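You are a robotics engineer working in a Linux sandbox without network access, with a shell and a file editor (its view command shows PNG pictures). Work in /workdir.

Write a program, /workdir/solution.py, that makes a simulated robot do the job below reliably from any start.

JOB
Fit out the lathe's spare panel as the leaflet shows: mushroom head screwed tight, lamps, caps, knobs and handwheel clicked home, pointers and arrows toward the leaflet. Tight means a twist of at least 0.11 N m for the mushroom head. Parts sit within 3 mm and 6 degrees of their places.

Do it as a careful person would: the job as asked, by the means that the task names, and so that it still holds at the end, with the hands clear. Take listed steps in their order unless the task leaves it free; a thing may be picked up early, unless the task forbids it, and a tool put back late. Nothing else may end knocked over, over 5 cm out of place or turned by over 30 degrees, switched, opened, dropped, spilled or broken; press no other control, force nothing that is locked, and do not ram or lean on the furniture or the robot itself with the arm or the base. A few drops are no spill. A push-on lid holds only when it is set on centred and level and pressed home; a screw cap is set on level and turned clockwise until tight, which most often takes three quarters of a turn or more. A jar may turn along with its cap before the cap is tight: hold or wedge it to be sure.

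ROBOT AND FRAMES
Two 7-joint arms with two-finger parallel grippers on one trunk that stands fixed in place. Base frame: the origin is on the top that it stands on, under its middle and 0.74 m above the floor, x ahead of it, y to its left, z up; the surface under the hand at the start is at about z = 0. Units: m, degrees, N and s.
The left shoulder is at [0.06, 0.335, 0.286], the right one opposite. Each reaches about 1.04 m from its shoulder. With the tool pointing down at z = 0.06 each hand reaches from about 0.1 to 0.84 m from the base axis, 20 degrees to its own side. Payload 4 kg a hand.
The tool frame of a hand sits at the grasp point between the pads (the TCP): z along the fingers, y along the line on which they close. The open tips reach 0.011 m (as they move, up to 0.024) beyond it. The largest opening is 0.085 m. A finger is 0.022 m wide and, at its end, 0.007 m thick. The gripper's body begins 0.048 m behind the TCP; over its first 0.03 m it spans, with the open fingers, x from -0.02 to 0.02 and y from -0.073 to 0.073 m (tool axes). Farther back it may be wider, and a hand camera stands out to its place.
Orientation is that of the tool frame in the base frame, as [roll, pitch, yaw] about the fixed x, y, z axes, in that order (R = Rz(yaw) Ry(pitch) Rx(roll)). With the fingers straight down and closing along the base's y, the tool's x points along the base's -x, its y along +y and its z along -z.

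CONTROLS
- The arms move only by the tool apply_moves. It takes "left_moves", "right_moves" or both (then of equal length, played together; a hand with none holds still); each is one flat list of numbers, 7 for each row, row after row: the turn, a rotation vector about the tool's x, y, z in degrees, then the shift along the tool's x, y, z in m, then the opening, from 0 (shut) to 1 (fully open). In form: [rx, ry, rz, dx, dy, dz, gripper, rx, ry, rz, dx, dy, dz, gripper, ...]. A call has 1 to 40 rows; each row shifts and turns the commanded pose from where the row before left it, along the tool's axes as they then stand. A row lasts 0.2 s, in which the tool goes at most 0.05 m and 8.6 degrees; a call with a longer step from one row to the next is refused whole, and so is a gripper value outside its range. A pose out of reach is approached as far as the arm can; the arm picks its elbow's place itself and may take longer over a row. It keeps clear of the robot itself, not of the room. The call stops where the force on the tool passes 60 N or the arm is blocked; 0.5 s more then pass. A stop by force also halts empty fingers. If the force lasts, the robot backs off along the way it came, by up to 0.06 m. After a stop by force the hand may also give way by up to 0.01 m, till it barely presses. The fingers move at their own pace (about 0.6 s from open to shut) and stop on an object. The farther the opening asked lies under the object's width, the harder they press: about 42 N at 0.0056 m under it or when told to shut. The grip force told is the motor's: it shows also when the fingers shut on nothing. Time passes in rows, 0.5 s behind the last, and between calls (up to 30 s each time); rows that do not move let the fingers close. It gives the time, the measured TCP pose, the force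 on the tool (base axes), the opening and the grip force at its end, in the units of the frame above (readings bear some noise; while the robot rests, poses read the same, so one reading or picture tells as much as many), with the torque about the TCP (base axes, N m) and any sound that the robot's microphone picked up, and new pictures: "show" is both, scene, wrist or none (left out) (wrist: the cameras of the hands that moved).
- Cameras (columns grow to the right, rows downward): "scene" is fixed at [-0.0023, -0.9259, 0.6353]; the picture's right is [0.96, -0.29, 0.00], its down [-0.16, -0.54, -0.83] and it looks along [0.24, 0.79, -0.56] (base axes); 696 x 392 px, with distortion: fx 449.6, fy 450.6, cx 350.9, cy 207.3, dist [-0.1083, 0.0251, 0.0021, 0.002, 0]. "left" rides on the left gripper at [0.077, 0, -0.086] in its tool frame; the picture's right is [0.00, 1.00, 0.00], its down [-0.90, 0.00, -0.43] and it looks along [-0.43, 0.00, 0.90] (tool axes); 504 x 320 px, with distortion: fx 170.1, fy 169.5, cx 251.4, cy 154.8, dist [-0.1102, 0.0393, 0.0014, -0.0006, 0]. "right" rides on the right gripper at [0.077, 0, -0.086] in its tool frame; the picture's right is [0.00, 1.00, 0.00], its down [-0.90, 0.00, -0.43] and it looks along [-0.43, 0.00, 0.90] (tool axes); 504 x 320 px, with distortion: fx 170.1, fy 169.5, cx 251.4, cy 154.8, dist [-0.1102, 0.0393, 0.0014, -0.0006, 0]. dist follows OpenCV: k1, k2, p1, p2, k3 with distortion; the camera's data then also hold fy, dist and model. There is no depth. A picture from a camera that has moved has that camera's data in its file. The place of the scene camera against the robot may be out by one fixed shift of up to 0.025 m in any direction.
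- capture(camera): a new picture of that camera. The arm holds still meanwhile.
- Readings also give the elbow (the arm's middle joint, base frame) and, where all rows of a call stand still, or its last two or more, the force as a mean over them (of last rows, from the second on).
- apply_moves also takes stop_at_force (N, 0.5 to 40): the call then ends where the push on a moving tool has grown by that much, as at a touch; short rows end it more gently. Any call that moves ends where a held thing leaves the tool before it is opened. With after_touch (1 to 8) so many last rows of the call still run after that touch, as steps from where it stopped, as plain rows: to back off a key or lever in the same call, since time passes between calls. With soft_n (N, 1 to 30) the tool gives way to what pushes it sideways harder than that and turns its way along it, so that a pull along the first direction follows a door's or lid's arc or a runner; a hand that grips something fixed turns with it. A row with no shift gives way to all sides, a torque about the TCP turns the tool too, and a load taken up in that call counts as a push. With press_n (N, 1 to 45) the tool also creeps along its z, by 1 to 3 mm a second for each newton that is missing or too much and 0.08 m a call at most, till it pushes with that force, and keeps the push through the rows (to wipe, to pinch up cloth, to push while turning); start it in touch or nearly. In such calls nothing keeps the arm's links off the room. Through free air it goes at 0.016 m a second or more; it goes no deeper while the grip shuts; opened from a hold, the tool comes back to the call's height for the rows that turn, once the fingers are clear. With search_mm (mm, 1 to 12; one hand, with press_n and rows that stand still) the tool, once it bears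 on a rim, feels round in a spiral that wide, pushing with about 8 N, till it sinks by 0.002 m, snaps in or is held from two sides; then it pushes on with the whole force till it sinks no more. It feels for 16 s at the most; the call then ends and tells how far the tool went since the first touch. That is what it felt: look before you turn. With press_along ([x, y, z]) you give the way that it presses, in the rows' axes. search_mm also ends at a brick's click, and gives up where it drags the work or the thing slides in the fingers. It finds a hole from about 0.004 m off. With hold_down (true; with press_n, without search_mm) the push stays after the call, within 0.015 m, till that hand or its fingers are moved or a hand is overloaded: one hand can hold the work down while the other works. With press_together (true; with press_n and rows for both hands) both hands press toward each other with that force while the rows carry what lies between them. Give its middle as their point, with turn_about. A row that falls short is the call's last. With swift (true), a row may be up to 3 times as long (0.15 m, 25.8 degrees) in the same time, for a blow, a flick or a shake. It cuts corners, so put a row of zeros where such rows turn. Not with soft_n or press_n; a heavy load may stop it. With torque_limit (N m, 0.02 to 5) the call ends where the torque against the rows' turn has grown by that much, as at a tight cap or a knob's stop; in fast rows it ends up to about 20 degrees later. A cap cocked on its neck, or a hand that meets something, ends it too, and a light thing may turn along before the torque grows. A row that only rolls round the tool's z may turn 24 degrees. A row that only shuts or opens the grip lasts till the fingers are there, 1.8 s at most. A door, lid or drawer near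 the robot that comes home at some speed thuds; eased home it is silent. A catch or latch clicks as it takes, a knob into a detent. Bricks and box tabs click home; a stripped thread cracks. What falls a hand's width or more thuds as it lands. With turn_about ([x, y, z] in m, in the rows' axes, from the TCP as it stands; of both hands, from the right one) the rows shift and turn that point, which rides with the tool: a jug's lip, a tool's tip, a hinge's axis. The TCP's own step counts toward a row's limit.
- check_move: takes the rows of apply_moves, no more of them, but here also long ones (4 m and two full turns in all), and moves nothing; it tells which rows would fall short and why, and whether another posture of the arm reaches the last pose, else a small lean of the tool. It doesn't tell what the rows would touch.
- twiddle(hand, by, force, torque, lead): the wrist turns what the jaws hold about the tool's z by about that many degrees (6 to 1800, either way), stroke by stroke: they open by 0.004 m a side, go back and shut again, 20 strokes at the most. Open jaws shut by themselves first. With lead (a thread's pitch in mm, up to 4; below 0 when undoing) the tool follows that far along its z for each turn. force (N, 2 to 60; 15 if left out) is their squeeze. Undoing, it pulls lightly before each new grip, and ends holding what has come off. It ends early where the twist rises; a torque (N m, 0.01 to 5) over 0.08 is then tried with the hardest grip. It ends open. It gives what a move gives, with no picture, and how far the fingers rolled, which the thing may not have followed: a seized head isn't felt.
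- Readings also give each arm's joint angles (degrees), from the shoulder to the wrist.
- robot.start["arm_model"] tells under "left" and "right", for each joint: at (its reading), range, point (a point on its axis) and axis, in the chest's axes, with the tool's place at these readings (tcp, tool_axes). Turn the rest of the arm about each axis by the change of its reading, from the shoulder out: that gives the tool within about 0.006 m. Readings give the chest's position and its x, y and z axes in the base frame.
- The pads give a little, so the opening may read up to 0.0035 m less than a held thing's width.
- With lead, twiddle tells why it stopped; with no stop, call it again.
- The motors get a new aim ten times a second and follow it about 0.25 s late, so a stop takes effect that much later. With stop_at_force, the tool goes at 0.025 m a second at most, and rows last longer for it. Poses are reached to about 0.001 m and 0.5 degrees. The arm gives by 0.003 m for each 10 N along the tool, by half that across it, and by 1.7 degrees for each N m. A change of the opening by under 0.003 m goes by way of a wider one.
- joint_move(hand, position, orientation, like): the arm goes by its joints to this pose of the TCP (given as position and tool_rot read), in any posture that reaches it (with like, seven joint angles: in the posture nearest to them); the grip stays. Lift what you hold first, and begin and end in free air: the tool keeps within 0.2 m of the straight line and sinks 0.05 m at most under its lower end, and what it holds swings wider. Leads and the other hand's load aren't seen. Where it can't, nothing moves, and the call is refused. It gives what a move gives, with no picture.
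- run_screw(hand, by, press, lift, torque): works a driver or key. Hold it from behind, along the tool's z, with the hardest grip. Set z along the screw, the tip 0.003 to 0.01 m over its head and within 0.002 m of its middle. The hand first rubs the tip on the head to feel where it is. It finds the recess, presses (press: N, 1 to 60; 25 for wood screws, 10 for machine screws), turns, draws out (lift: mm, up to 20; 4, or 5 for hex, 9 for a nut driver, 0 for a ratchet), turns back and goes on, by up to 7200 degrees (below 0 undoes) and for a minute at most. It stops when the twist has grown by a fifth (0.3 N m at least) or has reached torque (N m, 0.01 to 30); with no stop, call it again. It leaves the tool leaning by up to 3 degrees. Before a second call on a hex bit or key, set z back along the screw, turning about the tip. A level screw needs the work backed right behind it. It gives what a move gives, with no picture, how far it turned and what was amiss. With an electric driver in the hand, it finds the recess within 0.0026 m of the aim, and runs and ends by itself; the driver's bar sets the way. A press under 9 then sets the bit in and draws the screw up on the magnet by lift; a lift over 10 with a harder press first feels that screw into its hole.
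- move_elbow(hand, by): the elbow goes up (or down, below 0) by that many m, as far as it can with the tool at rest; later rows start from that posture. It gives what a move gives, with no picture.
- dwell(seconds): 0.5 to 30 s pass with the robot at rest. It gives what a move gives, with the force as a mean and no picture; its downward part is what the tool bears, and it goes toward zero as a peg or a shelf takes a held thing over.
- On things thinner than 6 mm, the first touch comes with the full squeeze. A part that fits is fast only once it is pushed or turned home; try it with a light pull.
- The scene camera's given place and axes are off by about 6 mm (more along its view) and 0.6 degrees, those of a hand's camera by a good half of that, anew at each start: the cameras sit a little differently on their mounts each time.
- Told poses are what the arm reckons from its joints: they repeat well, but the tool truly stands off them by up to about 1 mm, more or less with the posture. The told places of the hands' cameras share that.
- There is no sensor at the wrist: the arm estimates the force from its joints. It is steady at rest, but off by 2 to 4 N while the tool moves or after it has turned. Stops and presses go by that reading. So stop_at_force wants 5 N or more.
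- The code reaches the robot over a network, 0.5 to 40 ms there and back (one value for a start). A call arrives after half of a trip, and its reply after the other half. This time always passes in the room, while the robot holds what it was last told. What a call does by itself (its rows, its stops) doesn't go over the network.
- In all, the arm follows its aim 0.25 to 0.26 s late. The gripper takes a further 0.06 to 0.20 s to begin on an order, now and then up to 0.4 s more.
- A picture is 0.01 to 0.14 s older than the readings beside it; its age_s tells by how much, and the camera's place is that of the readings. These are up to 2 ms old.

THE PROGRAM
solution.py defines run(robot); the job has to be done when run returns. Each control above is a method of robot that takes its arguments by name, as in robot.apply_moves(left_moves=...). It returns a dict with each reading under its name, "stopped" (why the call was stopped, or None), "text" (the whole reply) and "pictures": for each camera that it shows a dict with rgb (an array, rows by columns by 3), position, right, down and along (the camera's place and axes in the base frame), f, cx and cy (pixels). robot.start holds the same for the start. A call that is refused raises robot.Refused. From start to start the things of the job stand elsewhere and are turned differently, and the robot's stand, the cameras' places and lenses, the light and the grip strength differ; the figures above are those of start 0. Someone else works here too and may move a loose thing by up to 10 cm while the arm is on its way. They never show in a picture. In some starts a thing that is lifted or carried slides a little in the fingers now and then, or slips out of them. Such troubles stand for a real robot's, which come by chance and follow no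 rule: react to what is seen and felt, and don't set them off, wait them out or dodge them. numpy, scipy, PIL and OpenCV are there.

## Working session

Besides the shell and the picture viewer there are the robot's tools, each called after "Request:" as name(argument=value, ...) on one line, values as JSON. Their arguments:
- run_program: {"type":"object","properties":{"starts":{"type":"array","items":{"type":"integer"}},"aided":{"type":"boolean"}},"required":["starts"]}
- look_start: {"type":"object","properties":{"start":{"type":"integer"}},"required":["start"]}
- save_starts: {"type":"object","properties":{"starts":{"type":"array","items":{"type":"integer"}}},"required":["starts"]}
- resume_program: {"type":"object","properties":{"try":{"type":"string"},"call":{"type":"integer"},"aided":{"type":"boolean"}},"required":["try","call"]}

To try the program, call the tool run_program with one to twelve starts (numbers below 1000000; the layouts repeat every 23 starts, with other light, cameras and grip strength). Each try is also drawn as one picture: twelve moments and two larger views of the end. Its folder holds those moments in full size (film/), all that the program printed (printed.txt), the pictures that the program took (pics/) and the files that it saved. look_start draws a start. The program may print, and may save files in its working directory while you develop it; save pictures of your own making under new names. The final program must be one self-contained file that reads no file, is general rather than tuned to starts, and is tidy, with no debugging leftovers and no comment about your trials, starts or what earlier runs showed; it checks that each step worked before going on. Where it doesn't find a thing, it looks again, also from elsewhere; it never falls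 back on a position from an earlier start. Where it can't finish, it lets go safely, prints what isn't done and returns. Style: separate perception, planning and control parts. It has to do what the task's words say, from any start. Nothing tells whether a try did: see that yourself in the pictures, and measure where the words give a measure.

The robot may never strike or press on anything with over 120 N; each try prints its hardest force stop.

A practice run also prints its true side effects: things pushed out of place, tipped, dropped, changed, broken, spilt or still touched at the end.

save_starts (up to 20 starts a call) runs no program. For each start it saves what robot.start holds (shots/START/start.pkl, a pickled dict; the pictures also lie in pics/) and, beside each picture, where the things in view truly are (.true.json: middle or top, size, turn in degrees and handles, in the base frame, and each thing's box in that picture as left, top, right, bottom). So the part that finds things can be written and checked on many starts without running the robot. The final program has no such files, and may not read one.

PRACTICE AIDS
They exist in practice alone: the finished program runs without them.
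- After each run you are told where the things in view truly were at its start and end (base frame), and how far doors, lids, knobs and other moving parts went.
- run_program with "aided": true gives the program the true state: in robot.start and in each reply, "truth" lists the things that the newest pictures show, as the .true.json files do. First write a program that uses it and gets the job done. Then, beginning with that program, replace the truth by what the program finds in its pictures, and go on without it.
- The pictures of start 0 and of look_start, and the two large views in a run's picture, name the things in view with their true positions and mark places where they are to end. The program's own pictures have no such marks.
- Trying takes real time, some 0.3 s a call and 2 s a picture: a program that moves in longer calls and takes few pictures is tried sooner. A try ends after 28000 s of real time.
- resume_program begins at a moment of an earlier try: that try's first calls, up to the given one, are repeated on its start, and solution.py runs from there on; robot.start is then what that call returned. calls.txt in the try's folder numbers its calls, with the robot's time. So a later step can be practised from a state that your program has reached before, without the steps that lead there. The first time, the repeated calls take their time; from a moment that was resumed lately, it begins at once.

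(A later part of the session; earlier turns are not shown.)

```bash
cd /workdir && cat src/p4a_arm.py src/p4b_plan.py
```

```text
# ======================================================================================
# Planning
# ======================================================================================

class Arm:
    """The kinematics of one arm, built from the robot's own description of it."""

    def __init__(self, model, chest):
        self.zero, self.limits = np.radians(model["at"]), np.radians(model["range"])
        self.points = carry(chest, model["point"])
        self.axes = unit(np.array(model["axis"]) @ chest[:3, :3].T)
        self.tool = chest @ frame(model["tcp"], Rotation.from_matrix(np.transpose(model["tool_axes"])).as_matrix())
        self.base = self.points[1] * [1, 1, 0]
        self.wrist = carry(inverse(self.tool), self.points[5])
        self.sense = np.sign(self.axes[0, 2])

    def chain(self, joints):
        """The joints' points and axes and the tool's pose."""
        rotation, offset = np.eye(3), np.zeros(3)
        points, axes = np.empty((7, 3)), np.empty((7, 3))
        for index, angle in enumerate(joints - self.zero):
            points[index], axes[index] = rotation @ self.points[index] + offset, rotation @ self.axes[index]
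            rotation = rotation @ spin(self.axes[index] * angle)
            offset = points[index] - rotation @ self.points[index]
        return points, axes, frame(offset, rotation) @ self.tool

    def solve(self, goal, joints, free=(1,) * 7):
        """The nearest joint angles that bring the tool to the goal, or None."""
        for _ in range(15):
            points, axes, tool = self.chain(joints)
            error = np.r_[goal[:3, 3] - tool[:3, 3], 0.3 * rotation_vector(goal[:3, :3] @ tool[:3, :3].T)]
            if np.linalg.norm(error) < 0.5 * MM:
                inside = np.all((joints > self.limits[:, 0] + 0.02) & (joints < self.limits[:, 1] - 0.02))
                return joints if inside else None
            jacobian = np.c_[np.cross(axes, tool[:3, 3] - points), 0.3 * axes].T * free
            step = jacobian.T @ np.linalg.solve(jacobian @ jacobian.T + 1e-4 * np.eye(6), error)
            joints = joints + step / max(1.0, np.abs(step).max() / 0.5)
        return None

    def stance(self, tool):
        """A tool pose as radius, bearing, height, twist against the bearing, and two angles of lean."""
        x, y, z = tool[:3, 3] - self.base
        swing = unit(np.cross(tool[:3, 2], UP)) * np.arccos(np.clip(-tool[2, 2], -1, 1))
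        bearing, yaw = np.degrees(np.arctan2(y, x)), heading(spin(-swing) @ tool[:3, :3])
        return np.r_[np.hypot(x, y), bearing, z, wrap(yaw - bearing), carry(turn("z", -bearing), swing)[:2]]

    def pose(self, radius, bearing, height, twist, *swing):
        """The tool pose of a stance."""
        leaning = frame((radius, 0, height), spin(np.r_[swing or (0, 0), 0]))
        return frame(self.base) @ turn("z", bearing) @ leaning @ turn("z", twist) @ DOWN

    def at_level(self, stance, height):
        """The stance at another height, drawn in as far as the arm's length then asks for."""
        spans = [carry(self.pose(stance[0], stance[1], z, *stance[3:]), self.wrist) - self.points[1] for z in (stance[2], height)]
        farthest = np.sqrt(max(0.69, np.linalg.norm(spans[0])) ** 2 - spans[1][2] ** 2)
        return np.r_[stance[0] - max(np.linalg.norm(spans[1][:2]) - farthest, 0), stance[1], height, stance[3:]]

    def upright(self, tool):
        """The joint angles for a tool pose with the elbow straight up, or None."""
        _, bearing, _, twist = self.stance(tool)[:4]
        guess = np.radians([self.sense * bearing, 30, 0, 95, 0, 55, self.sense * twist])
        return self.solve(tool, guess, free=(1, 1, 0, 1, 1, 1, 1))

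    def strain(self, tool):
        """A cost that grows toward the ends of the arm's reach and of the wrist's turn."""
        span = np.linalg.norm(carry(tool, self.wrist) - self.points[1])
        _, bearing, _, twist = np.abs(self.stance(tool)[:4])
        if not 0.258 < span < 0.722 or twist > 160 or bearing > 125:
            return np.inf
        return 3 * ramp(span, 0.33, 0.258) ** 2 + 3 * ramp(span, 0.64, 0.722) ** 2 + twist / 200 + 3 * ramp(twist, 110, 160)

    def links(self, joints):
        """Spheres along the upper arm and the forearm."""
        shoulder, elbow, wrist = self.chain(joints)[0][[1, 3, 5]]
        return np.vstack([np.linspace(shoulder, elbow, 8)[3:], np.linspace(elbow, wrist, 7)[1:]]), np.full(11, 0.065)

    def column(self):
        return [drum(frame(self.base), 0.049, 0.25), capsule(self.points[1] - 0.02 * UP, self.points[1], 0.075)]

    def solids(self, joints):
        points, _, tool = self.chain(joints)
        return self.column() + [capsule(points[1], points[3], 0.065), capsule(points[3], points[5], 0.065),
                                block(tool, (-0.045, -0.06, -0.33), (0.08, 0.06, 0.01), pad=0.02)]


@lru_cache(maxsize=None)
def hand_spheres(opening_mm):
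    """Points all over the hand in its tool frame, each with the margin that it keeps."""
    centres, radii = [], []
    for index, solid in enumerate(hand_solids(opening_mm)):
        spacing, margin = (4, 1) if index < 2 else (9, 2.5) if index < 6 else (16, 4)
        points = []
        for corners in solid[ConvexHull(solid).simplices]:
            count = int(np.ptp(corners, axis=0).max() / spacing) + 1
            shares = [(a, b, count - a - b) for a in range(count + 1) for b in range(count + 1 - a)]
            points.append(np.array(shares) / count @ corners)
        points = np.vstack([solid] + points)
        points = points[np.unique(np.round(points / spacing), axis=0, return_index=True)[1]]
        centres.append(points * MM)
        radii.append(np.full(len(points), margin * MM))
    return np.vstack(centres), np.concatenate(radii)


def hand_room(tool, opening, solids, load=None):
    """The clearance of a hand, and of the points of its load, from the solids."""
    centres, radii = hand_spheres(round(opening / MM))
    if load is not None:
        centres, radii = np.vstack([centres, load]), np.r_[radii, np.zeros(len(load))]
    return clearance(carry(tool, centres), radii, solids)


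def straight(start, goal, step, degrees=7.0):
    """The poses after `start` on the straight way to `goal`."""
    vector = rotation_vector(start[:3, :3].T @ goal[:3, :3])
    count = int(np.ceil(max(distance(start, goal) / step, angle_between(start, goal) / degrees, 1)))
    return [frame(start[:3, 3] + share * (goal[:3, 3] - start[:3, 3]), start[:3, :3] @ spin(share * vector))
            for share in np.arange(1, count + 1) / count]


def cheapest(options, least, extra, bound=np.inf):
    """The lowest total of `least` and `extra` under the bound, with its option; `extra` is slow to work out."""
    best = None
    for cost, option in sorted(((least(option), option) for option in options), key=lambda pair: pair[0]):
        if cost >= bound:
            break
        cost += extra(option)
        if cost < bound:
            bound, best = cost, option
    return (np.inf, None) if best is None else (bound, best)


@dataclass(frozen=True)
class Grip:
    """A way of holding a part: the hand leans about its closing line and stands aside along its pads."""
    hold: Hold
    tilt: float
    aside: float
    play: float              # the gap between each open finger and the part

    @property
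    def width(self):
        return self.hold.width * MM

    @property
    def opening(self):
        return self.width + 2 * self.play * MM

    @property
    def bearing_length(self):
        """How many millimetres of the part's height the pads bear on."""
        tilt = np.radians(self.tilt)
        return self.hold.top - self.hold.bottom - 11 * abs(np.sin(tilt)) + self.aside * np.tan(tilt)

    @property
    def cost(self):
        return (self.hold.cost + abs(self.tilt) / 6 + (self.aside / 4) ** 2 + (7 - self.play) / 3
                + 4 * ramp(self.bearing_length, 5.5, 3))

    def tool(self, direction):
        """The tool's pose in the part's frame."""
        tips = np.array([self.aside, 0, self.hold.bottom + 11 * abs(np.sin(np.radians(self.tilt)))]) * MM
        return turn("z", direction) @ frame(tips) @ DOWN @ turn("y", self.tilt) @ shift(z=-tip_reach(self.width))


def grips(kind):
    every = itertools.product(kind.holds, (0, 10, -10, 20, -20, 30, -30, 42, -42), (0, 4, -4, 7, -7), (7, 3))
    usable = [grip for grip in itertools.starmap(Grip, every) if grip.bearing_length >= 3]
    return sorted(usable, key=lambda grip: grip.cost)


@dataclass
class Plan:
    """One carry of a part, to its seat or, with no seat, to a handier spot on the bench."""
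    side: str
    part: Part
    grip: Grip
    grasp: np.ndarray        # the tool's pose in the part's frame
    target: np.ndarray
    seat: Seat = None


HOVER = 0.055
HIGH = 0.34


def opposite(side):
    return HANDS[1 - HANDS.index(side)]


class Planner:
    """Chooses grips, viewpoints and ways through the air that keep clear of everything known."""

    def __init__(self, bench, readings):
        chest = frame(readings["chest position"], np.transpose(readings["chest axes"]))
        self.arms = {side: Arm(readings["arm_model"][side], chest) for side in HANDS}
        self.bench, self.readings = bench, readings

    def joints(self, side):
        return np.radians(self.readings[f"{side}_joint angles"])

    def parking(self, side):
        """Where an idle hand waits: as far out to its own side as the wall allows."""
        arm = self.arms[side]
        poses = [arm.pose(0.42, np.sign(arm.base[1]) * bearing, HIGH, 0) for bearing in (60, 45, 30, 15, 0, -15)]
        return next((pose for pose in poses if hand_room(pose, MAX_OPENING, self.bench.furniture()) > 0.019), poses[-1])

    def surroundings(self, side, other_parked=False):
        """All that an arm must keep clear of, apart from the small things."""
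        other = opposite(side)
        joints = self.arms[other].upright(self.parking(other)) if other_parked else self.joints(other)
        return [Bench.TOP] + self.bench.furniture() + self.arms[side].column() + self.arms[other].solids(joints)

    def screens(self):
        """The large things that block a camera's sight of the bench."""
        return self.bench.furniture() + [solid for arm in self.arms.values() for solid in arm.column()]

    def admits(self, side, tool, solids, opening=MAX_OPENING, margin=0.01):
        arm = self.arms[side]
        if arm.strain(tool) == np.inf or hand_room(tool, opening, solids) < margin:
            return False
        joints = arm.upright(tool)
        return joints is not None and clearance(*arm.links(joints), solids) > 0.01

    def ways(self, side, start, goal):
        """Ways that go up, across and down: straight, round the arm's base, or drawn in toward it."""
        arm = self.arms[side]
        first, last = arm.stance(start), arm.stance(goal)
        wound = arm.sense * np.degrees(self.joints(side)[6])
        first[3] = wound + wrap(first[3] - wound)
        lower, upper = sorted((first[2], last[2]))
        levels = (0.11, 0.135, 0.16, 0.23, HIGH)
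        for height in ([upper] + [level for level in levels if level > upper + 0.005]
                       + [level for level in reversed(levels) if lower < level < upper - 0.005]):
            ends = arm.at_level(first, height), arm.at_level(last, height)
            leave, arrive = (arm.pose(*end) for end in ends)
            for drawn_in in (0.0, None, 0.08, 0.16):
                poses = []
                for share in np.linspace(0, 1, 161):
                    stance = ends[0] + share * (ends[1] - ends[0])
                    stance[0] -= (drawn_in or 0.0) * min(1, 5 * share, 5 - 5 * share)
                    poses.append(arm.pose(*stance))
                    if drawn_in is None:
                        poses[-1][:3, 3] = leave[:3, 3] + share * (arrive[:3, 3] - leave[:3, 3])
                across = [leave]
                for pose, following in zip(poses[1:], poses[2:]):
                    if distance(across[-1], following) > 0.035 or angle_between(across[-1], following) > 8:
                        across.append(pose)
                yield straight(start, leave, 0.03) + across[1:] + [arrive] + straight(arrive, goal, 0.025)

    def routes(self, side, start, goal, opening, load=None):
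        """Those ways on which the arm stays within its limits and touches nothing."""
        arm, large = self.arms[side], self.surroundings(side)
        solids = large + self.bench.things()
        needed = min(0.012, *(hand_room(end, opening, solids, load) - MM for end in (start, goal)))
        needed_by_links = min(0.01, clearance(*arm.links(self.joints(side)), large) - MM)
        for way in self.ways(side, start, goal):
            joints = self.joints(side)
            for pose in way:
                joints = arm.solve(pose, joints)
                if (joints is None or hand_room(pose, opening, solids, load) < needed
                        or clearance(*arm.links(joints), large) < needed_by_links):
                    break
            else:
                yield way

    def straightening(self, side, tool, opening):
        """Postures that lead clear of everything to the one with the elbow straight up; none if there is no such way."""
        arm, joints = self.arms[side], self.joints(side)
        goal, solids = arm.upright(tool), self.surroundings(side) + self.bench.things()
        if goal is None:
            return []
        for posture in np.linspace(joints, goal, 24):
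            if min(hand_room(arm.chain(posture)[2], opening, solids), clearance(*arm.links(posture), solids)) < 0.015:
                return []
        return list(np.linspace(joints, goal, int(np.abs(goal - joints).max() / np.radians(45)) + 2)[1:])

    def tightness(self, side, tool, grip, solids):
        """A cost for how little room a hand has as it comes down to a pose and works its fingers there."""
        if min(hand_room(tool, opening, solids) for opening in (grip.opening, grip.width)) < 0:
            return np.inf
        room = min(hand_room(raised(tool, lift), grip.opening, solids) for lift in (0.004, 0.015, 0.035))
        if room < 0 or not all(self.admits(side, raised(tool, lift), solids, grip.opening, 0) for lift in (0, HOVER)):
            return np.inf
        return 5 * ramp(room, 0.005, 0) ** 2

    def carry_plan(self, side, part, target, seat, shunned, bound):
        """The cheapest plan for one hand to bring a part to the target, and its cost."""
        arm, large = self.arms[side], self.surroundings(side, other_parked=True)
        ends = [(part.pose, large + self.bench.things(part)), (target, large + self.bench.things(part, seat))]
        best = None

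        def direction(grip, chosen, limit):
            def least(angle):
                tools = [pose @ grip.tool(angle) for pose, _ in chosen]
                repeats = sum(distance(tool, old) < 0.012 and angle_between(tool, old) < 35 for tool in tools for old in shunned)
                return sum(map(arm.strain, tools)) + 4 * repeats

            def extra(angle):
                return sum(self.tightness(side, pose @ grip.tool(angle), grip, solids) for pose, solids in chosen)

            return cheapest(grip.hold.headings, least, extra, limit)

        for grip in itertools.takewhile(lambda grip: grip.cost < bound, grips(part.kind)):
            if seat and part.kind.directed:
                cost, taking = direction(grip, ends, bound - grip.cost)
                leaving = taking
            else:
                cost, taking = direction(grip, ends[:1], bound - grip.cost)
                more, leaving = direction(grip, ends[1:], bound - grip.cost - cost) if cost < np.inf else (0, None)
                cost += more
            if grip.cost + cost < bound:
                bound = grip.cost + cost
                best = Plan(side, part, grip, grip.tool(taking), target @ turn("z", leaving - taking), seat)
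        return bound, best

    def free_spot(self, side, part):
        """A pose on open bench, within easy reach of this arm and, where possible, of the other."""
        points = self.bench.floor()
        local = carry(inverse(self.bench.panel), points)
        points = points[(np.abs(local[:, 0]) < 0.42) & (np.abs(local[:, 1]) < 0.2)]
        score = 6 * ramp(gaps(points, self.screens() + self.bench.things(part)) - part.kind.radius, 0, 0.07)
        for name, arm in self.arms.items():
            score += (8 if name == side else 2) * ramp(np.abs(np.linalg.norm(points - arm.base, axis=1) - 0.48), 0.24, 0.14)
        return frame(points[np.argmax(score - np.linalg.norm(points - part.centre, axis=1))] * [1, 1, 0])

    def plan(self, part, seat, busy_side, shunned):
        """The best plan to seat a part, else one to set it down where it is easier to take, else None."""
        best, bound = None, 30.0
        for direct, side in itertools.product((True, False), sorted(HANDS, key=lambda side: side != busy_side)):
            surcharge = (0 if side == busy_side else 1.0) + (0 if direct else 8.0)
            if surcharge < bound:
                target = seat.pose(self.bench.panel) if direct else self.free_spot(side, part)
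                cost, plan = self.carry_plan(side, part, target, seat if direct else None, shunned, bound - surcharge)
                if plan:
                    best, bound = plan, cost + surcharge
        return best

    def lookout(self, plan):
        """The pose over a part from which to look at it: that of the grip, turned if the part is hidden from there."""
        solids = self.surroundings(plan.side, other_parked=True) + self.bench.things(plan.part)
        hover, centre = raised(plan.part.pose @ plan.grasp, HOVER), frame(plan.part.centre)
        for angle in sorted(range(-180, 180, 20), key=abs):
            tool = centre @ turn("z", angle) @ inverse(centre) @ hover
            if (not screened(plan.part.centre[None] * [1, 1, 0.6], (tool @ CAMERA_IN_TOOL)[:3, 3], solids)[0]
                    and (angle == 0 or self.admits(plan.side, tool, solids, plan.grip.opening, 0.004))):
                return tool
        return hover

    def turning_plan(self, part, seat, busy_side):
        """An upright, centred grip on a seated part, with room to turn the hand either way; else None."""
        grip = grips(part.kind)[0]
        for side in sorted(HANDS, key=lambda side: side != busy_side):
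            arm, solids = self.arms[side], self.surroundings(side, other_parked=True) + self.bench.things(part, seat)
            outward = arm.stance(part.pose @ DOWN)[3]
            for angle in np.array([50, 20, 80, -10]) - outward:
                tool = part.pose @ grip.tool(angle)
                room = min(hand_room(tool @ turn("z", roll), grip.width + 0.02, solids) for roll in range(-150, 151, 30))
                if arm.strain(tool) < 2.5 and room > MM and self.admits(side, tool, solids, grip.opening, MM):
                    return Plan(side, part, grip, grip.tool(angle), part.pose, seat)
        return None

    def calibration_poses(self, side):
        """Poses over the panel that differ widely in the turn of the hand."""
        arm, solids = self.arms[side], self.surroundings(side, other_parked=True) + self.bench.things()
        spots = carry(self.bench.panel, grid(np.arange(-0.2, 0.21, 0.02), np.arange(-0.1, 0.05, 0.02))).reshape(-1, 3)
        costs = (np.linalg.norm(spots - carry(self.bench.panel, (-0.02, -0.02, 0)), axis=1)
                 + ramp(np.abs(np.linalg.norm(spots - arm.base, axis=1) - 0.48), 0.17, 0.5))
        radius, bearing = arm.stance(frame(spots[np.argmin(costs)]) @ DOWN)[:2]
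        sense = np.sign(arm.sense * self.joints(side)[6]) or 1
        poses = [arm.pose(radius, bearing, 0.135, sense * twist) for twist in (110, 40, -40, -110)]
        return [pose for pose in poses if self.admits(side, pose, solids)]

    def viewpoints(self, height):
        """Poses of either hand from which to look over the bench."""
        chosen = []
        for side, arm in self.arms.items():
            solids = self.surroundings(side, other_parked=True)
            for radius, bearing, twist in itertools.product((0.29, 0.42, 0.55, 0.66), range(-100, 101, 20), (-90, 0, 90)):
                pose = arm.pose(radius, bearing, height, twist)
                x, y, _ = carry(inverse(self.bench.panel), pose[:3, 3])
                if abs(x) < 0.55 and -0.3 < y < 0.25 and self.admits(side, pose, solids, margin=0.015):
                    chosen.append((side, pose))
        return chosen
```

```bash
cd /workdir && cat src/p5_control.py src/p6_job.py
```

```text
# ======================================================================================
# Control
# ======================================================================================

class Setback(Exception):
    """A step did not work out; the job looks again and has another go."""


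class Hand:
    """One arm of the robot: its readings, its camera and its basic moves."""

    def __init__(self, robot, side, readings):
        self.robot, self.side, self.readings = robot, side, readings
        self.mount = Mount()
        self.aim = self.tool       # the commanded pose, on which the rows build
        self.fingers = self.opening
        self.heard = ""

    def read(self, name):
        return np.asarray(self.readings[f"{self.side}_{name}"], float)

    @property
    def tool(self):
        return frame(self.read("position"), Rotation.from_euler("xyz", self.read("tool_rot"), degrees=True).as_matrix())

    @property
    def opening(self):
        return float(np.clip(self.read("opening"), 0.0, MAX_OPENING))

    @property
    def holding(self):
        return self.fingers == 0 and self.opening > 3 * MM

    def call(self, control, **arguments):
        try:
            reply = getattr(self.robot, control)(**arguments)
        except self.robot.Refused as refusal:
            raise Setback(f"{control} was refused: {refusal}") from refusal
        self.readings.update(reply)
        self.heard += str(reply.get("heard") or "")
        return reply

    def rows(self, poses):
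        """The rows that lead from the commanded pose through the poses."""
        numbers = []
        for before, after in zip([self.aim] + poses, poses):
            step = inverse(before) @ after
            numbers += [*np.degrees(rotation_vector(step[:3, :3])), *step[:3, 3], self.fingers / MAX_OPENING]
        return {f"{self.side}_moves": [float(number) for number in numbers]}

    def reaches(self, poses):
        thinned = poses[::-(len(poses) // 40 + 1)][::-1]
        return "fall short" not in self.call("check_move", **self.rows(thinned))["text"]

    def play(self, poses, **options):
        """Goes through the poses, a row for each; gives the reason if it was stopped."""
        for first in range(0, len(poses), 40):
            stretch = poses[first:first + 40]
            stopped = self.call("apply_moves", **self.rows(stretch), **options)["stopped"]
            self.aim = self.tool if stopped or "press_n" in options else stretch[-1]
            if stopped:
                return stopped
        return None

    def glide(self, poses):
        """Goes through free air and comes to rest, where the measured pose shows the commanded one."""
        stopped = self.play(poses + poses[-1:] * 3)
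        if stopped:
            raise Setback(stopped)
        error = inverse(self.aim) @ self.tool
        share = 1.0 if distance(self.aim, self.tool) > MM or angle_between(self.aim, self.tool) > 0.5 else 0.3
        self.aim = self.aim @ nudge(share * np.r_[error[:3, 3], rotation_vector(error[:3, :3])])

    def move(self, goal):
        self.glide(straight(self.aim, goal, 0.012))

    def lift(self, height):
        self.move(raised(self.aim, height))

    def feel_toward(self, goal, step):
        """Goes slowly toward the goal; gives the reason if a touch or a loss ended the move."""
        return self.play(straight(self.aim, goal, step) + [goal] * 2, stop_at_force=7)

    def press(self, force, **options):
        downward = [float(-number) for number in self.aim[2, :3]]
        self.play([self.aim] * 8, press_n=force, press_along=downward, **options)

    def bearing(self):
        """The upward force on the resting tool."""
        self.play([self.aim] * 4)
        return self.read("mean force")[2]

    def set_fingers(self, opening):
        self.fingers = float(np.clip(opening, 0.0, MAX_OPENING))
        self.play([self.aim] * 3)

    def take_posture(self, joints, tool):
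        angles = Rotation.from_matrix(tool[:3, :3]).as_euler("xyz", degrees=True)
        self.call("joint_move", hand=self.side, position=tool[:3, 3].tolist(), orientation=angles.tolist(),
                  like=np.degrees(joints).tolist())
        self.aim = self.tool

    def screw(self, degrees, torque):
        """Turns what is between the jaws clockwise; gives how far, and whether the torque was reached."""
        reply = self.call("twiddle", hand=self.side, by=degrees, force=20, torque=torque, lead=THREAD_PITCH)
        self.aim, self.fingers = self.tool, self.opening
        return float(reply.get("fingers rolled", 0.0)), "torque asked for" in (reply["stopped"] or "")

    def look(self):
        picture = self.call("capture", camera=self.side)["pictures"][self.side]
        return View(picture, self.tool, self.opening, self.mount)


class Rig:
    """Both hands, led along the planner's routes; one works while the other waits aside."""

    def __init__(self, robot, readings, planner):
        self.hands = {side: Hand(robot, side, readings) for side in HANDS}
        self.planner = planner
        self.busy = None

    def go(self, hand, goal, load=None):
        if distance(hand.aim, goal) < 0.3 * MM and angle_between(hand.aim, goal) < 0.3:
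            return
        routes = self.planner.routes(hand.side, hand.aim, goal, max(hand.opening, hand.fingers), load)
        route = next(filter(hand.reaches, itertools.islice(routes, 6)), None)
        if route is None:
            raise Setback(f"no clear way for the {hand.side} hand")
        hand.glide(route)
        if distance(hand.tool, goal) > 0.01 or angle_between(hand.tool, goal) > 4:
            raise Setback(f"the {hand.side} hand fell short")

    def straighten(self, hand, tolerated=45.0):
        """Brings the elbow back up if it has wandered to one side."""
        arm = self.planner.arms[hand.side]
        if abs(hand.read("joint angles")[2]) <= tolerated:
            return
        radius, bearing, height, twist = arm.stance(hand.aim)[:4]
        for level in (max(height, 0.2), HIGH + 0.05):
            goal = arm.pose(np.clip(radius, 0.3, 0.55), bearing, level, np.clip(twist, -130, 130))
            with suppress(Setback):
                if level > hand.aim[2, 3] + 0.005:
                    self.go(hand, raised(hand.aim, level - hand.aim[2, 3]))
                postures = self.planner.straightening(hand.side, goal, hand.opening)
                for joints in postures:
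                    hand.take_posture(joints, arm.chain(joints)[2])
                if postures:
                    return

    def reach(self, hand, goal):
        """Brings an empty hand to a pose, by way of a fresh posture if need be."""
        self.straighten(hand)
        try:
            self.go(hand, goal)
        except Setback:
            self.straighten(hand, tolerated=-1)
            self.go(hand, goal)

    def park(self, hand):
        goal = self.planner.parking(hand.side)
        if distance(hand.aim, goal) > 0.02 or angle_between(hand.aim, goal) > 10:
            self.reach(hand, goal)
            self.straighten(hand, tolerated=30)

    def use(self, side):
        """Gives one hand the bench to itself."""
        hand, other = self.hands[side], self.hands[opposite(side)]
        try:
            self.park(other)
        except Setback:
            self.park(hand)
            self.park(other)
        self.busy = side
        return hand


# ======================================================================================
# The job
# ======================================================================================

class Scout:
    """Moves the cameras about to find the panel, the leaflet and the parts."""

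    HEIGHT, RANGE = 0.17, 0.35

    def __init__(self, bench, planner, rig):
        self.bench, self.planner, self.rig = bench, planner, rig
        self.views = {}

    def look(self, hand):
        return self.study(hand.look())

    def study(self, view):
        screens = self.planner.screens()
        self.bench.update(view, find_parts(view, self.bench, screens), screens)
        return view

    def find_furniture(self, pictures):
        hands = self.rig.hands.values()
        self.views = {hand.side: View(pictures[hand.side], hand.tool, hand.opening, hand.mount) for hand in hands}
        views = list(self.views.values())
        for hand in hands:
            hand.lift(max(HIGH + 0.02 - hand.aim[2, 3], 0.0))
        lookouts = [(0.36, 0.26, 0), (0.52, 0.24, 0), (0.4, 0.24, -80), (0.36, 0.17, 50), (0.34, 0.28, -140)]
        for (x, y, yaw), hand in itertools.product(lookouts, sorted(hands, key=lambda hand: abs(hand.aim[1, 3]))):
            sign = 1 if hand.side == "left" else -1
            with suppress(Setback):
                self.rig.reach(hand, shift(x, sign * y, HIGH + 0.02) @ turn("z", sign * yaw) @ DOWN)
                views.append(hand.look())
            if self.bench.panel is None:
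                self.bench.panel = find_panel(views[-3:])
            if self.bench.panel is not None:
                self.bench.leaflet = find_leaflet(views, self.bench.panel)
            if self.bench.leaflet is not None:
                break
        if self.bench.panel is None:
            raise Setback("the panel is nowhere to be seen")

    def calibrate(self, hand):
        """Measures where the hand's camera sits, and with it where the panel is for this hand."""
        hand.fingers = MAX_OPENING
        views = []
        for pose in self.planner.calibration_poses(hand.side):
            with suppress(Setback):
                self.rig.reach(hand, pose)
                views.append(hand.look())
        panel, share = calibrate(views, self.bench.panel, self.bench.hides_panel) if len(views) > 1 else (None, 0.0)
        if share < 0.5:
            hand.mount.pose = CAMERA_IN_TOOL
            raise Setback(f"the {hand.side} camera does not make out the panel")
        hand.mount.panel = self.bench.panel = panel
        for view in views:
            self.study(view)

    def ready(self, side):
        """A hand with the bench to itself and its camera measured."""
        hand = self.rig.use(side)
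        if hand.mount.panel is None:
            self.calibrate(hand)
        return hand

    @cached_property
    def outlooks(self):
        """Points on the bench, and the viewpoints with the points that each of them covers."""
        points, screens = self.bench.floor(), self.planner.screens()
        return points, [(side, pose, self.views[side].moved(pose).covers(points, screens, self.RANGE))
                        for side, pose in self.planner.viewpoints(self.HEIGHT)]

    def survey(self, enough, centre, spread):
        """Looks over the bench, from around `centre` outward, till there is enough or nothing is left to see."""
        points, outlooks = self.outlooks
        outlooks = list(outlooks)
        weights = 0.01 + np.exp(-0.5 * np.sum((carry(inverse(self.bench.panel), points)[:, :2] - centre) ** 2 / np.square(spread), 1))

        def worth(outlook):
            side, pose, covered = outlook
            effort = 1 + 0.5 * distance(self.rig.hands[side].aim, pose) + 0.4 * (side != self.rig.busy)
            return weights[covered].sum() / effort

        while outlooks and not enough():
            outlooks.sort(key=worth)
            side, pose, covered = outlooks.pop()
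            with suppress(Setback):
                hand = self.ready(side)
                hand.fingers = MAX_OPENING
                self.rig.reach(hand, pose)
                self.look(hand)
                weights[covered] = 0
            outlooks = [outlook for outlook in outlooks if np.count_nonzero(weights[outlook[2]]) > 2]

    def take_stock(self):
        def all_found():
            return all(len(self.bench.lying_about(seat.kind)) >= sum(other.kind is seat.kind for other in SEATS)
                       for seat in SEATS)

        self.survey(all_found, (0, 0), (0.3, 0.17))

    def find(self, kind, last_seen):
        """A loose part of the kind; if none is known, the search begins where one was last seen."""
        if not self.bench.lying_about(kind):
            centre = carry(inverse(self.bench.panel), last_seen)[:2]
            self.survey(lambda: self.bench.lying_about(kind), centre, (0.08, 0.08))
        return next(iter(self.bench.lying_about(kind)), None)


class Carry:
    """One hand's handling of one part, from the grasp to the release."""

    def __init__(self, bench, rig, plan):
        self.bench, self.rig, self.plan = bench, rig, plan
        self.hand, self.kind, self.seat = rig.hands[plan.side], plan.part.kind, plan.seat
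        self.held = inverse(plan.grasp)
        self.panel = self.hand.mount.panel

    @property
    def pose(self):
        return self.hand.tool @ self.held

    @property
    def proud(self):
        """How many millimetres the part stands above its place."""
        return (self.pose[2, 3] - self.seat.pose(self.panel)[2, 3]) / MM

    def check_hold(self):
        if abs(self.hand.opening - self.plan.grip.width) > 3.5 * MM:
            raise Setback(f"the {self.kind.name} is not in the fingers")

    def take(self):
        hand, plan = self.hand, self.plan
        goal = plan.part.pose @ plan.grasp
        hand.fingers = plan.grip.opening
        if angle_between(hand.aim, goal) > 12:
            self.rig.go(hand, raised(goal, HOVER))
        hand.move(raised(goal, 0.035))
        if hand.feel_toward(goal, 0.004) and distance(hand.tool, goal) > 2 * MM:
            raise Setback(f"the fingers met something beside the {self.kind.name}")
        hand.set_fingers(0)
        self.check_hold()
        self.held = inverse(hand.tool) @ plan.part.pose
        self.held[1, 3] = 0.0
        self.see()
        hand.lift(HOVER)

    def see(self):
        """Measures in one picture how the part sits in the fingers and where the panel is."""
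        view = self.hand.look()
        self.check_hold()
        held, share = fit_held(view, self.kind, self.held)
        if share > 0.3:
            self.held = held
        self.panel = fit_panel(view, self.panel, lambda points, eye: self.bench.hides_panel(points, eye)
                               | self.kind.shape.hides(carry(inverse(self.pose), points), carry(inverse(self.pose), eye), margin=MM))

    def tool_for(self, target):
        return target @ inverse(self.held)

    def over_seat(self, height):
        twist = heading(self.plan.target) - heading(self.panel) if not self.kind.directed else 0.0
        return self.tool_for(self.seat.pose(self.panel, height) @ turn("z", twist))

    def bring(self, goal):
        self.rig.go(self.hand, goal, carry(self.held, self.kind.shape.corners))
        self.check_hold()

    def line_up(self):
        for _ in range(4):
            self.hand.move(self.over_seat(self.seat.entry + 7))
            self.see()
            goal = self.over_seat(self.seat.entry + 7)
            if distance(self.hand.tool, goal) < 1.2 * MM and angle_between(self.hand.tool, goal) < 1.5:
                break
        self.hand.move(self.over_seat(self.seat.entry + 3))

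    def lower(self, expected):
        """Lets the part down on its post till it stands no more than `expected` proud."""
        self.line_up()
        self.hand.feel_toward(self.over_seat(self.seat.home - 3), 0.002)
        self.check_hold()
        if self.proud > expected:
            self.hand.press(12, search_mm=4)
            self.check_hold()
        return self.proud <= expected

    def lay(self):
        return self.lower(2.0)

    def click(self):
        self.hand.heard = ""
        if self.lower(3.0):
            for force in (14, 22):
                self.hand.press(force)
                if "snap" in self.hand.heard:
                    break
        return "snap" in self.hand.heard

    def screw(self):
        if not self.lower(THREAD_LENGTH + 2.0):
            return False
        self.hand.press(6)
        return True

    def install(self):
        self.bring(raised(self.over_seat(self.seat.home), HOVER))
        for _ in range(3):
            if getattr(self, self.seat.fixing)():
                return
            self.hand.lift(self.over_seat(self.seat.entry + 7)[2, 3] - self.hand.aim[2, 3])
        raise Setback(f"the {self.seat.label} does not go home")

    def set_down(self, target):
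        self.bring(raised(self.tool_for(target), HOVER))
        self.see()
        self.hand.move(raised(self.tool_for(target), 0.012))
        self.hand.feel_toward(raised(self.tool_for(target), -0.002), 0.0015)

    def let_go(self):
        self.hand.set_fingers(self.plan.grip.opening)
        self.hand.lift(HOVER)


class Job:
    """Fits the parts in the leaflet's order and keeps count of what is done."""

    ATTEMPTS = 4

    def __init__(self, robot):
        readings = dict(robot.start)
        self.pictures = robot.start["pictures"]
        self.bench = Bench()
        self.planner = Planner(self.bench, readings)
        self.rig = Rig(robot, readings, self.planner)
        self.scout = Scout(self.bench, self.planner, self.rig)
        self.shunned = []

    def approach(self, part, seat):
        """Brings a hand over the part, and gives a plan that a close look has borne out."""
        for _ in range(4):
            plan = self.planner.plan(part, seat, self.rig.busy, self.shunned)
            if plan is None:
                raise Setback(f"no hand can get at the {part.kind.name}")
            hand = self.scout.ready(plan.side)
            hand.fingers = plan.grip.opening
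            self.rig.reach(hand, self.planner.lookout(plan))
            expected = part.pose
            part.seen_from = np.inf
            self.scout.look(hand)
            if part.seen_from == np.inf:
                raise Setback(f"the {part.kind.name} is no longer there")
            goal = part.pose @ plan.grasp
            solids = self.planner.surroundings(plan.side) + self.bench.things(part)
            if angle_between(part.pose, expected) < 10 and self.planner.tightness(plan.side, goal, plan.grip, solids) < np.inf:
                return plan
        raise Setback(f"there is no room round the {part.kind.name}")

    def tighten(self, seat):
        """Screws a part that stands on its thread down till the twist rises."""
        plan = self.planner.turning_plan(self.bench.fitted[seat], seat, self.rig.busy)
        hand = self.scout.ready(plan.side)
        hand.fingers = plan.grip.opening
        self.rig.reach(hand, raised(plan.target @ plan.grasp, HOVER))
        panel = fit_panel(hand.look(), hand.mount.panel, self.bench.hides_panel)
        turned_by = 0.0
        for _ in range(16):
            height = seat.home + max(THREAD_LENGTH - THREAD_PITCH * turned_by / 360, 0)
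            hand.glide(next(self.planner.ways(plan.side, hand.aim, seat.pose(panel, height) @ plan.grasp)))
            rolled, tight = hand.screw(120, 0.22)
            turned_by += rolled
            if tight and rolled < 20:
                break
        hand.lift(HOVER)
        self.scout.look(hand)

    def fill(self, seat):
        last_seen = self.bench.panel[:3, 3]
        for _ in range(self.ATTEMPTS):
            part, handling = self.scout.find(seat.kind, last_seen), None
            if part is None:
                return
            last_seen = part.centre
            try:
                handling = Carry(self.bench, self.rig, self.approach(part, seat))
                self.bench.loose.remove(part)
                handling.take()
                if handling.seat:
                    handling.install()
                    self.bench.fitted[seat] = Part(seat.kind, seat.pose(self.bench.panel))
                else:
                    handling.set_down(handling.plan.target)
                    last_seen = handling.pose[:3, 3]
                handling.let_go()
                self.scout.look(handling.hand)
                if handling.seat:
                    if seat.fixing == "screw":
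                        self.tighten(seat)
                    return
            except Setback as setback:
                print(f"{seat.label}: {setback}")
                if part in self.bench.loose:
                    self.bench.loose.remove(part)
                if handling:
                    last_seen = handling.pose[:3, 3]
                    if handling.hand.holding:
                        handling.set_down(self.planner.free_spot(handling.plan.side, part) @ turn("z", heading(handling.pose)))
                        last_seen = handling.pose[:3, 3]
                    handling.let_go()
                    self.scout.look(handling.hand)

    def do(self):
        self.scout.find_furniture(self.pictures)
        self.scout.take_stock()
        for seat in SEATS:
            if seat.covers is None or seat.covers in self.bench.fitted:
                self.fill(seat)
        for hand in self.rig.hands.values():
            self.rig.park(hand)
        print("Not done:", [seat.label for seat in SEATS if seat not in self.bench.fitted])


def run(robot):
    Job(robot).do()
```

```bash
cd /workdir && cat dev/lib.py dev/devhook.py dev/aid.py dev/mock.py dev/mockpatch.py dev/mk.sh dev/lg.sh dev/ed.py
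```

```text
import glob,pickle,time,sys,os
for _f in sorted(glob.glob('/workdir/src/p*.py')): exec(compile(open(_f).read(),_f,'exec'))
np.set_printoptions(precision=2,suppress=True,linewidth=170)
def oldviews(run,mounts):
    out=[]
    for l in pickle.load(open(f'/workdir/runs/{run}/log.pkl','rb')):
        h=l['hand']; r=l['read']
        v=View(l['pic'],frame(r[h+'_position'],Rotation.from_euler('xyz',r[h+'_tool_rot'],degrees=True).as_matrix()),r[h+'_opening'],mounts[h]); v.tag=l['tag']; v.hand=h; out.append(v)
    return out
def crop(v,shape,pose,n=220,pad=1.25,hidden=None,draw=True,gamma=.65):
    uv=v.project(carry(pose,np.vstack([shape.corners,shape.points]))); c=(uv.min(0)+uv.max(0))/2; half=max((uv.max(0)-uv.min(0)).max()/2*pad,12); k=n/2/half
    g=(np.arange(n)-n/2+.5)/k; im=sample(v.rgb,np.stack(np.meshgrid(g+c[0],g+c[1]),-1),cv2.INTER_CUBIC)
    im=np.ascontiguousarray((255*(im.clip(0,255)/255)**gamma).astype(np.uint8)[...,::-1])
    if draw:
        for p in (Edges(v,shape,pose,hidden).pixels-c)*k+n/2-.5:
            x,y=np.round(p).astype(int)
            if 0<=x<n-1 and 0<=y<n-1: im[y,x:x+2]=(255,0,255)
    return im
def sheet(ims,cols,name='v/a.png'):
    ims=list(ims); ims+=[np.zeros_like(ims[0])]*(-len(ims)%cols)
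    cv2.imwrite('/workdir/'+name,np.vstack([np.hstack(ims[i:i+cols]) for i in range(0,len(ims),cols)]))
def show(T): return np.r_[T[:3,3]*1e3,np.degrees(rotation_vector(T[:3,:3]))]
def loadviews(run,own=True):
    run=(glob.glob(f'/workdir/runs/{run}')+glob.glob(f'/workdir/runs/{run}*'))[0]
    out=[]; f=open(run+'/views.pkl','rb'); M={h:Mount() for h in HANDS}
    while True:
        try: d=pickle.load(f)
        except Exception: break
        v=View(d['pic'],d['tool'],d['opening'],M[d['side']]); v.side=d['side']; v.truth=d['truth']; v.call=d['call']; v.index=len(out); out.append(v)
        if own: M[d['side']].pose=d['mount']
    return out,M

# ---- development harness (not part of the solution) ----
import pickle as _pk, builtins as _bi, time as _tm
_logf=open('log.txt','w')
def log(*a):
    _bi.print(*a,file=_logf,flush=True)
np.set_printoptions(precision=2,suppress=True,linewidth=170)
def show(T): return np.r_[T[:3,3]*1e3,np.degrees(rotation_vector(T[:3,:3]))]
class _Spy:
    KNOWN=('stopped','text','time','pictures','truth','chest','left_','right_','taken','joints allow')
    def __init__(s,r): s.r=r; s.start=r.start; s.Refused=r.Refused; s.n=0; s.truth=r.start.get('truth'); s.last=r.start
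    def __getattr__(s,name):
        def f(**kw):
            s.n+=1
            side=kw.get('hand') or kw.get('camera') or ('left' if 'left_moves' in kw else 'right')
            opts={k:(np.round(v,3).tolist() if not isinstance(v,(str,bool)) else v) for k,v in kw.items() if not k.endswith('_moves') and k not in('hand','camera')}
            try: r=getattr(s.r,name)(**kw)
            except Exception as e:
                log(f'#{s.n}',name,side,opts,'REFUSED',e); raise
            if r.get('truth'): s.truth=r['truth']
            extra={k:v for k,v in r.items() if not any(w in k for w in s.KNOWN)}
            extra.update({k:v for k,v in r.items() if k.startswith(side+'_') and k[len(side)+1:] not in('position','tool_rot','contact_force','moment','opening','grip_force','joint angles','elbow','mean force')})
            if 'time' in r:
                s.last=r
                log(f"#{s.n} {r['time']} {name[:5]} {side[0]} n{len(kw.get(side+'_moves',[]))//7}",opts or '',np.array(r[side+'_position'])*1e3,r[side+'_tool_rot'],'F',r.get(side+'_mean force',r[side+'_contact_force']),'Mz',r[side+'_moment'][2],'w',round(r[side+'_opening']*1e3,1),np.round(r[side+'_joint angles']).astype(int).tolist(),'STOP '+r['stopped'] if r['stopped'] else '',extra or '')
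            elif name!='capture' and 'every row' not in r['text']: log(f'#{s.n}',name,r['text'][:300])
            return r
        return f
_viewf=open('views.pkl','wb'); _nv=[0]
_look=Hand.look
def _look2(self):
    v=_look(self); v.index=_nv[0]; _nv[0]+=1
    _pk.dump(dict(pic=dict(rgb=v.rgb.astype(np.uint8),f=v.focal[0],fy=v.focal[1],cx=v.centre[0]+.5,cy=v.centre[1]+.5,dist=v.distortion),tool=v.tool,opening=v.opening,side=self.side,mount=self.mount.pose,truth=self.robot.truth,call=self.robot.n),_viewf); _viewf.flush()
    log(f'#{self.robot.n} view',v.index,self.side,[(t['name'],carry(inverse(v.tool),t['centre'])*1e3,t['yaw'],t['tilt']) for t in self.robot.truth or [] if np.linalg.norm(t['centre']-v.tool[:3,3])<.035] or '',[('TIPPED',t['name'],t['centre'],t['tilt']) for t in self.robot.truth or [] if t['tilt']>8] or '')
    return v
Hand.look=_look2

def print(*a):
    log('PRINT',*a); _bi.print(str(a[0])[:70],*a[1:])
def _wrap(owner,name,after):
    f=getattr(owner,name) if owner else globals()[name]
    def g(*a,**k):
        t=_tm.process_time(); r=f(*a,**k); log(f'   {name} ({_tm.process_time()-t:.1f}s)',*after(r,*a)); return r
    setattr(owner,name,g) if owner else globals().__setitem__(name,g)
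_wrap(None,'fit_held',lambda r,v,k,h:(k.name,'d',(r[0][:3,3]-h[:3,3])*1e3,show(inverse(h)@r[0])[3:],round(r[1],2)))
_wrap(None,'fit_panel',lambda r,v,p,h:(show(inverse(p)@r),))
_wrap(None,'calibrate',lambda r,v,*a:(show(r[0]),round(r[1],2),show(inverse(CAMERA_IN_TOOL)@v[0].mount.pose)))
_wrap(None,'find_panel',lambda r,*a:(None if r is None else show(r),))
_wrap(None,'find_leaflet',lambda r,*a:(None if r is None else show(r),))
_wrap(Planner,'plan',lambda r,s,part,seat,*a:('=====',seat.label,show(part.pose).round(),r and (r.side,r.grip.hold.width,r.grip.tilt,r.grip.aside,r.grip.play,'seat' if r.seat else 'STAGE')))
_NAMES={k.name:k for k in (s.kind for s in SEATS)}
_spy=[None]; _job=[None]
_init=Job.__init__
def _init2(self,robot): _init(self,robot); _job[0]=self
Job.__init__=_init2
_run=run
def run(robot):
    _spy[0]=_Spy(robot); t=_tm.time()
    try: _run(_spy[0])
    except Exception:
        import traceback; log(traceback.format_exc()); _bi.print(traceback.format_exc()[-300:])
    b=_job[0].bench
    _pk.dump(dict(panel=b.panel,leaflet=b.leaflet,mounts={s:(h.mount.pose,h.mount.panel) for s,h in _job[0].rig.hands.items()},start={k:v for k,v in robot.start.items() if k!='pictures'}),open('end.pkl','wb'))
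    log('END',_spy[0].n,'calls',_nv[0],'views',round(_tm.time()-t),'s real')

def find_parts(view,bench,screens):
    out=[]
    for t in _spy[0].truth:
        c=np.array(t['centre'])
        if t['name']=='button cap':
            rgb=sample(view.rgb,view.project(c[None]))[0]; kind=GREEN_CAP if rgb[1]>rgb[0] else RED_CAP
            if abs(rgb[1]-rgb[0])<25: continue
        else: kind=_NAMES.get(t['name'])
        d=np.linalg.norm(c-view.eye)
        if kind is None or c[2]>.04 or d>.4 or not view.sees(c[None])[0] or screened(c[None],view.eye,screens)[0] or t['tilt']>10: continue
        pose=frame((c[0],c[1],0))@turn('z',t['yaw']*kind.directed)
        if d<.22:
            p,share,_=fit_pose([view],kind.shape,lambda x:slide(pose,x),[.002,.002,1e-6,.05 if kind.directed else 1e-5],(3,2,1.5))
            if d<.19: log('      fit',kind.name,show(inverse(pose)@p)[[0,1,5]],round(share,2))
            pose=p
        out.append(Part(kind,pose,1,d))
    return out
from dev.lib import *
import dev.lib as L
from tools_truth import truth
NAMES={s.kind.name:s.kind for s in SEATS}
PANELS={0:(.295,-.2),1:(.295,0),2:(.245,-.15),3:(.295,0),4:(.295,-.1),5:(.295,0),6:(.295,-.1),7:(.295,-.2),8:(.295,0),9:(.295,0),10:(.295,-.1),11:(.295,0),12:(.295,0),13:(.295,-.2),14:(.245,-.15),15:(.295,0),16:(.547,.0),17:(.295,0),18:(.195,0),19:(.295,-.2),20:(.295,-.1),21:(.295,-.2),22:(.245,-.05)}
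class Fake:
    class Refused(Exception): pass
    def __init__(s,i,seed):
        s.start=pickle.load(open(f'shots/{i}/start.pkl','rb')); s.r=dict(s.start); b=s.b=Bench(); s.pl=Planner(b,s.r)
        P=lambda t:frame([*t['centre'][:2],0])@turn('z',t['yaw']); T=truth(i); rng=np.random.default_rng(seed)
        b.panel=frame((*PANELS[i],.045))@turn('z',180 if i==16 else -90); b.leaflet=P([t for t in T if t['name']=='leaflet'][0])
        b.clutter=[block(b.panel,(-.355,-.078,-.045),(-.275,-.054,-.02))]
        for seat in SEATS:
            t=next((t for t in T if t['name'] in seat.kind.name),None)
            if t: T.remove(t)
            p=p0=P(t) if t else b.panel@shift(-.2,-.1,-.045)
            while seed or not t:
                p=shift(*rng.uniform(-.06,.06,2))@p0@turn('z',rng.uniform(0,360))
                if gaps(p[:3,3]+[0,0,.01],s.pl.screens()+b.things())>seat.kind.radius+.008: break
            b.loose.append(Part(seat.kind,p if seat.kind.directed else frame(p[:3,3])))
        s.cmd={h:Hand(None,h,s.r).tool for h in HANDS}; s.held=None; s.n=0; s.rows=0
    def put(s,h,q):
        T=s.pl.arms[h].chain(q)[2]; s.r.update({h+'_position':T[:3,3],h+'_tool_rot':Rotation.from_matrix(T[:3,:3]).as_euler('xyz',degrees=True),h+'_joint angles':np.degrees(q),h+'_mean force':[0,0,0]}); s.n+=1
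        if s.held and s.held[0]==h: s.held[1].pose=T@s.held[2]
        return dict(s.r,stopped=None,heard='snap')
    def apply_moves(s,**k):
        h='left' if 'left_moves' in k else 'right'; q=s.pl.joints(h)
        for row in np.reshape(k[h+'_moves'],(-1,7)):
            assert np.linalg.norm(row[:3])<8.6 and np.linalg.norm(row[3:6])<.05 and 0<=row[6]<=1
            s.cmd[h]=s.cmd[h]@nudge(np.r_[row[3:6],np.radians(row[:3])]); n=s.pl.arms[h].solve(s.cmd[h],q); s.rows+=1
            if n is None: s.cmd[h]=s.pl.arms[h].chain(q)[2]; return dict(s.put(h,q),stopped='LIMIT %s'%np.degrees(q).round())
            q=n
        w=row[6]*.085
        if w>0 and s.held and s.held[0]==h:
            p=s.held[1]; s.held=None
            if p.centre[2]>.04: s.b.loose.remove(p)
            else: p.pose=raised(p.pose,-carry(p.pose,p.kind.shape.corners)[:,2].min())
        if w==0:
            if not s.held: p=min(s.b.loose,key=lambda p:distance(p.pose,s.cmd[h])); s.held=h,p,inverse(s.cmd[h])@p.pose
            w=s.width
        s.r[h+'_opening']=w
        return s.put(h,q)
    def check_move(s,**k): return dict(text='every row')
    def joint_move(s,hand,like,**k): s.cmd[hand]=s.pl.arms[hand].chain(np.radians(like))[2]; return s.put(hand,np.radians(like))
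    def twiddle(s,**k): s.tw=getattr(s,'tw',0)+k['by']; return dict(s.r,stopped='torque asked for' if s.tw>1080 else None,**{'fingers rolled':k['by']*(s.tw<=1080)})
    def capture(s,camera): return dict(pictures=s.start['pictures'])
def trial(i,seed,setup=None):
    f=Fake(i,seed); out=[]
    if setup: setup(f)
    exec(open('/workdir/dev/mockpatch.py').read(),vars(L)); L.patch(f,out)
    t=time.time()
    try: L.run(f)
    except Exception as e:
        import traceback; out.append('CRASH '+traceback.format_exc()[-400:])
    print(i,seed,f'{time.time()-t:.0f}s n{f.n}',' '.join(out),flush=True)
if __name__=='__main__':
    for i in sys.argv[2:]: trial(int(i),int(sys.argv[1]))
def patch(f,out):
    G=globals()
    G['find_panel']=lambda *a:f.b.panel; G['find_leaflet']=lambda *a:f.b.leaflet; G['calibrate']=lambda *a:(f.b.panel,1); G['fit_panel']=lambda *a:f.b.panel
    G['fit_held']=lambda v,k,h,*a:(h,1); G['print']=lambda *a:out.append('<'+' '.join(map(str,a))+'>')
    def fp(view,bench,screens):
        bench.clutter=f.b.clutter
        return [Part(p.kind,p.pose,1,np.linalg.norm(p.centre-view.eye)) for p in f.b.loose if view.sees(p.centre[None])[0] and not screened(p.centre[None],view.eye,screens)[0] and np.linalg.norm(p.centre-view.eye)<.37]
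    G['find_parts']=fp
    if not hasattr(Planner,'_plan'): Planner._plan=Planner.plan
    def plan(s,*a):
        p=s._plan(*a)
        if p: g=p.grip; f.width=g.width; out.append(p.side[0].upper()+(f't{g.tilt}' if g.tilt else '')+(f'a{g.aside}' if g.aside else '')+('p' if g.play<7 else '')+('h' if g.hold.cost else '')+('' if p.seat else 'STAGE'))
        return p
    Planner.plan=plan
#!/bin/bash
cd /workdir; export OMP_NUM_THREADS=1 OPENBLAS_NUM_THREADS=1
timeout 560 python3 -m dev.${2:-mock} $1 $(seq 0 2 22) > /tmp/a.txt 2>&1 & timeout 560 python3 -m dev.${2:-mock} $1 $(seq 1 2 22) > /tmp/b.txt 2>&1; wait; sort -n /tmp/a.txt /tmp/b.txt | sed 's/<Not done: \[\]>//' | cut -c1-330
#!/bin/bash
# usage: lg.sh run pattern before after  : compact excerpt of a log
grep -m${5:-1} -B$3 -A$4 -- "$2" /workdir/runs/$1/log.txt | sed -E 's/; the commanded pose[^{]*//; s/the force on the tool changed by as much as was asked/touch/; s/stopped in row ([0-9]+) \([a-z]+ hand\)/r\1/; s/, .press_along.: \[[^]]*\]//; s/ +/ /g; s/,//g; s/^(#[0-9]+) [0-9.]+ apply/\1/' | cut -c1-${W:-210}
def edit(name,*pairs):
    import glob
    p=glob.glob(f'/workdir/src/{name}*')+glob.glob(f'/workdir/dev/{name}*'); p=p[0]; s=open(p).read()
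    for pair in pairs:
        if len(pair)==2:
            a,b=pair; assert s.count(a)==1,(name,s.count(a),a); s=s.replace(a,b)
        else:
            a,e,b=pair; assert s.count(a)==1,(name,s.count(a),a); i=s.index(a); j=s.index(e,i+len(a)) if e else len(s); s=s[:i]+b+s[j:]
    open(p,'w').write(s)
```

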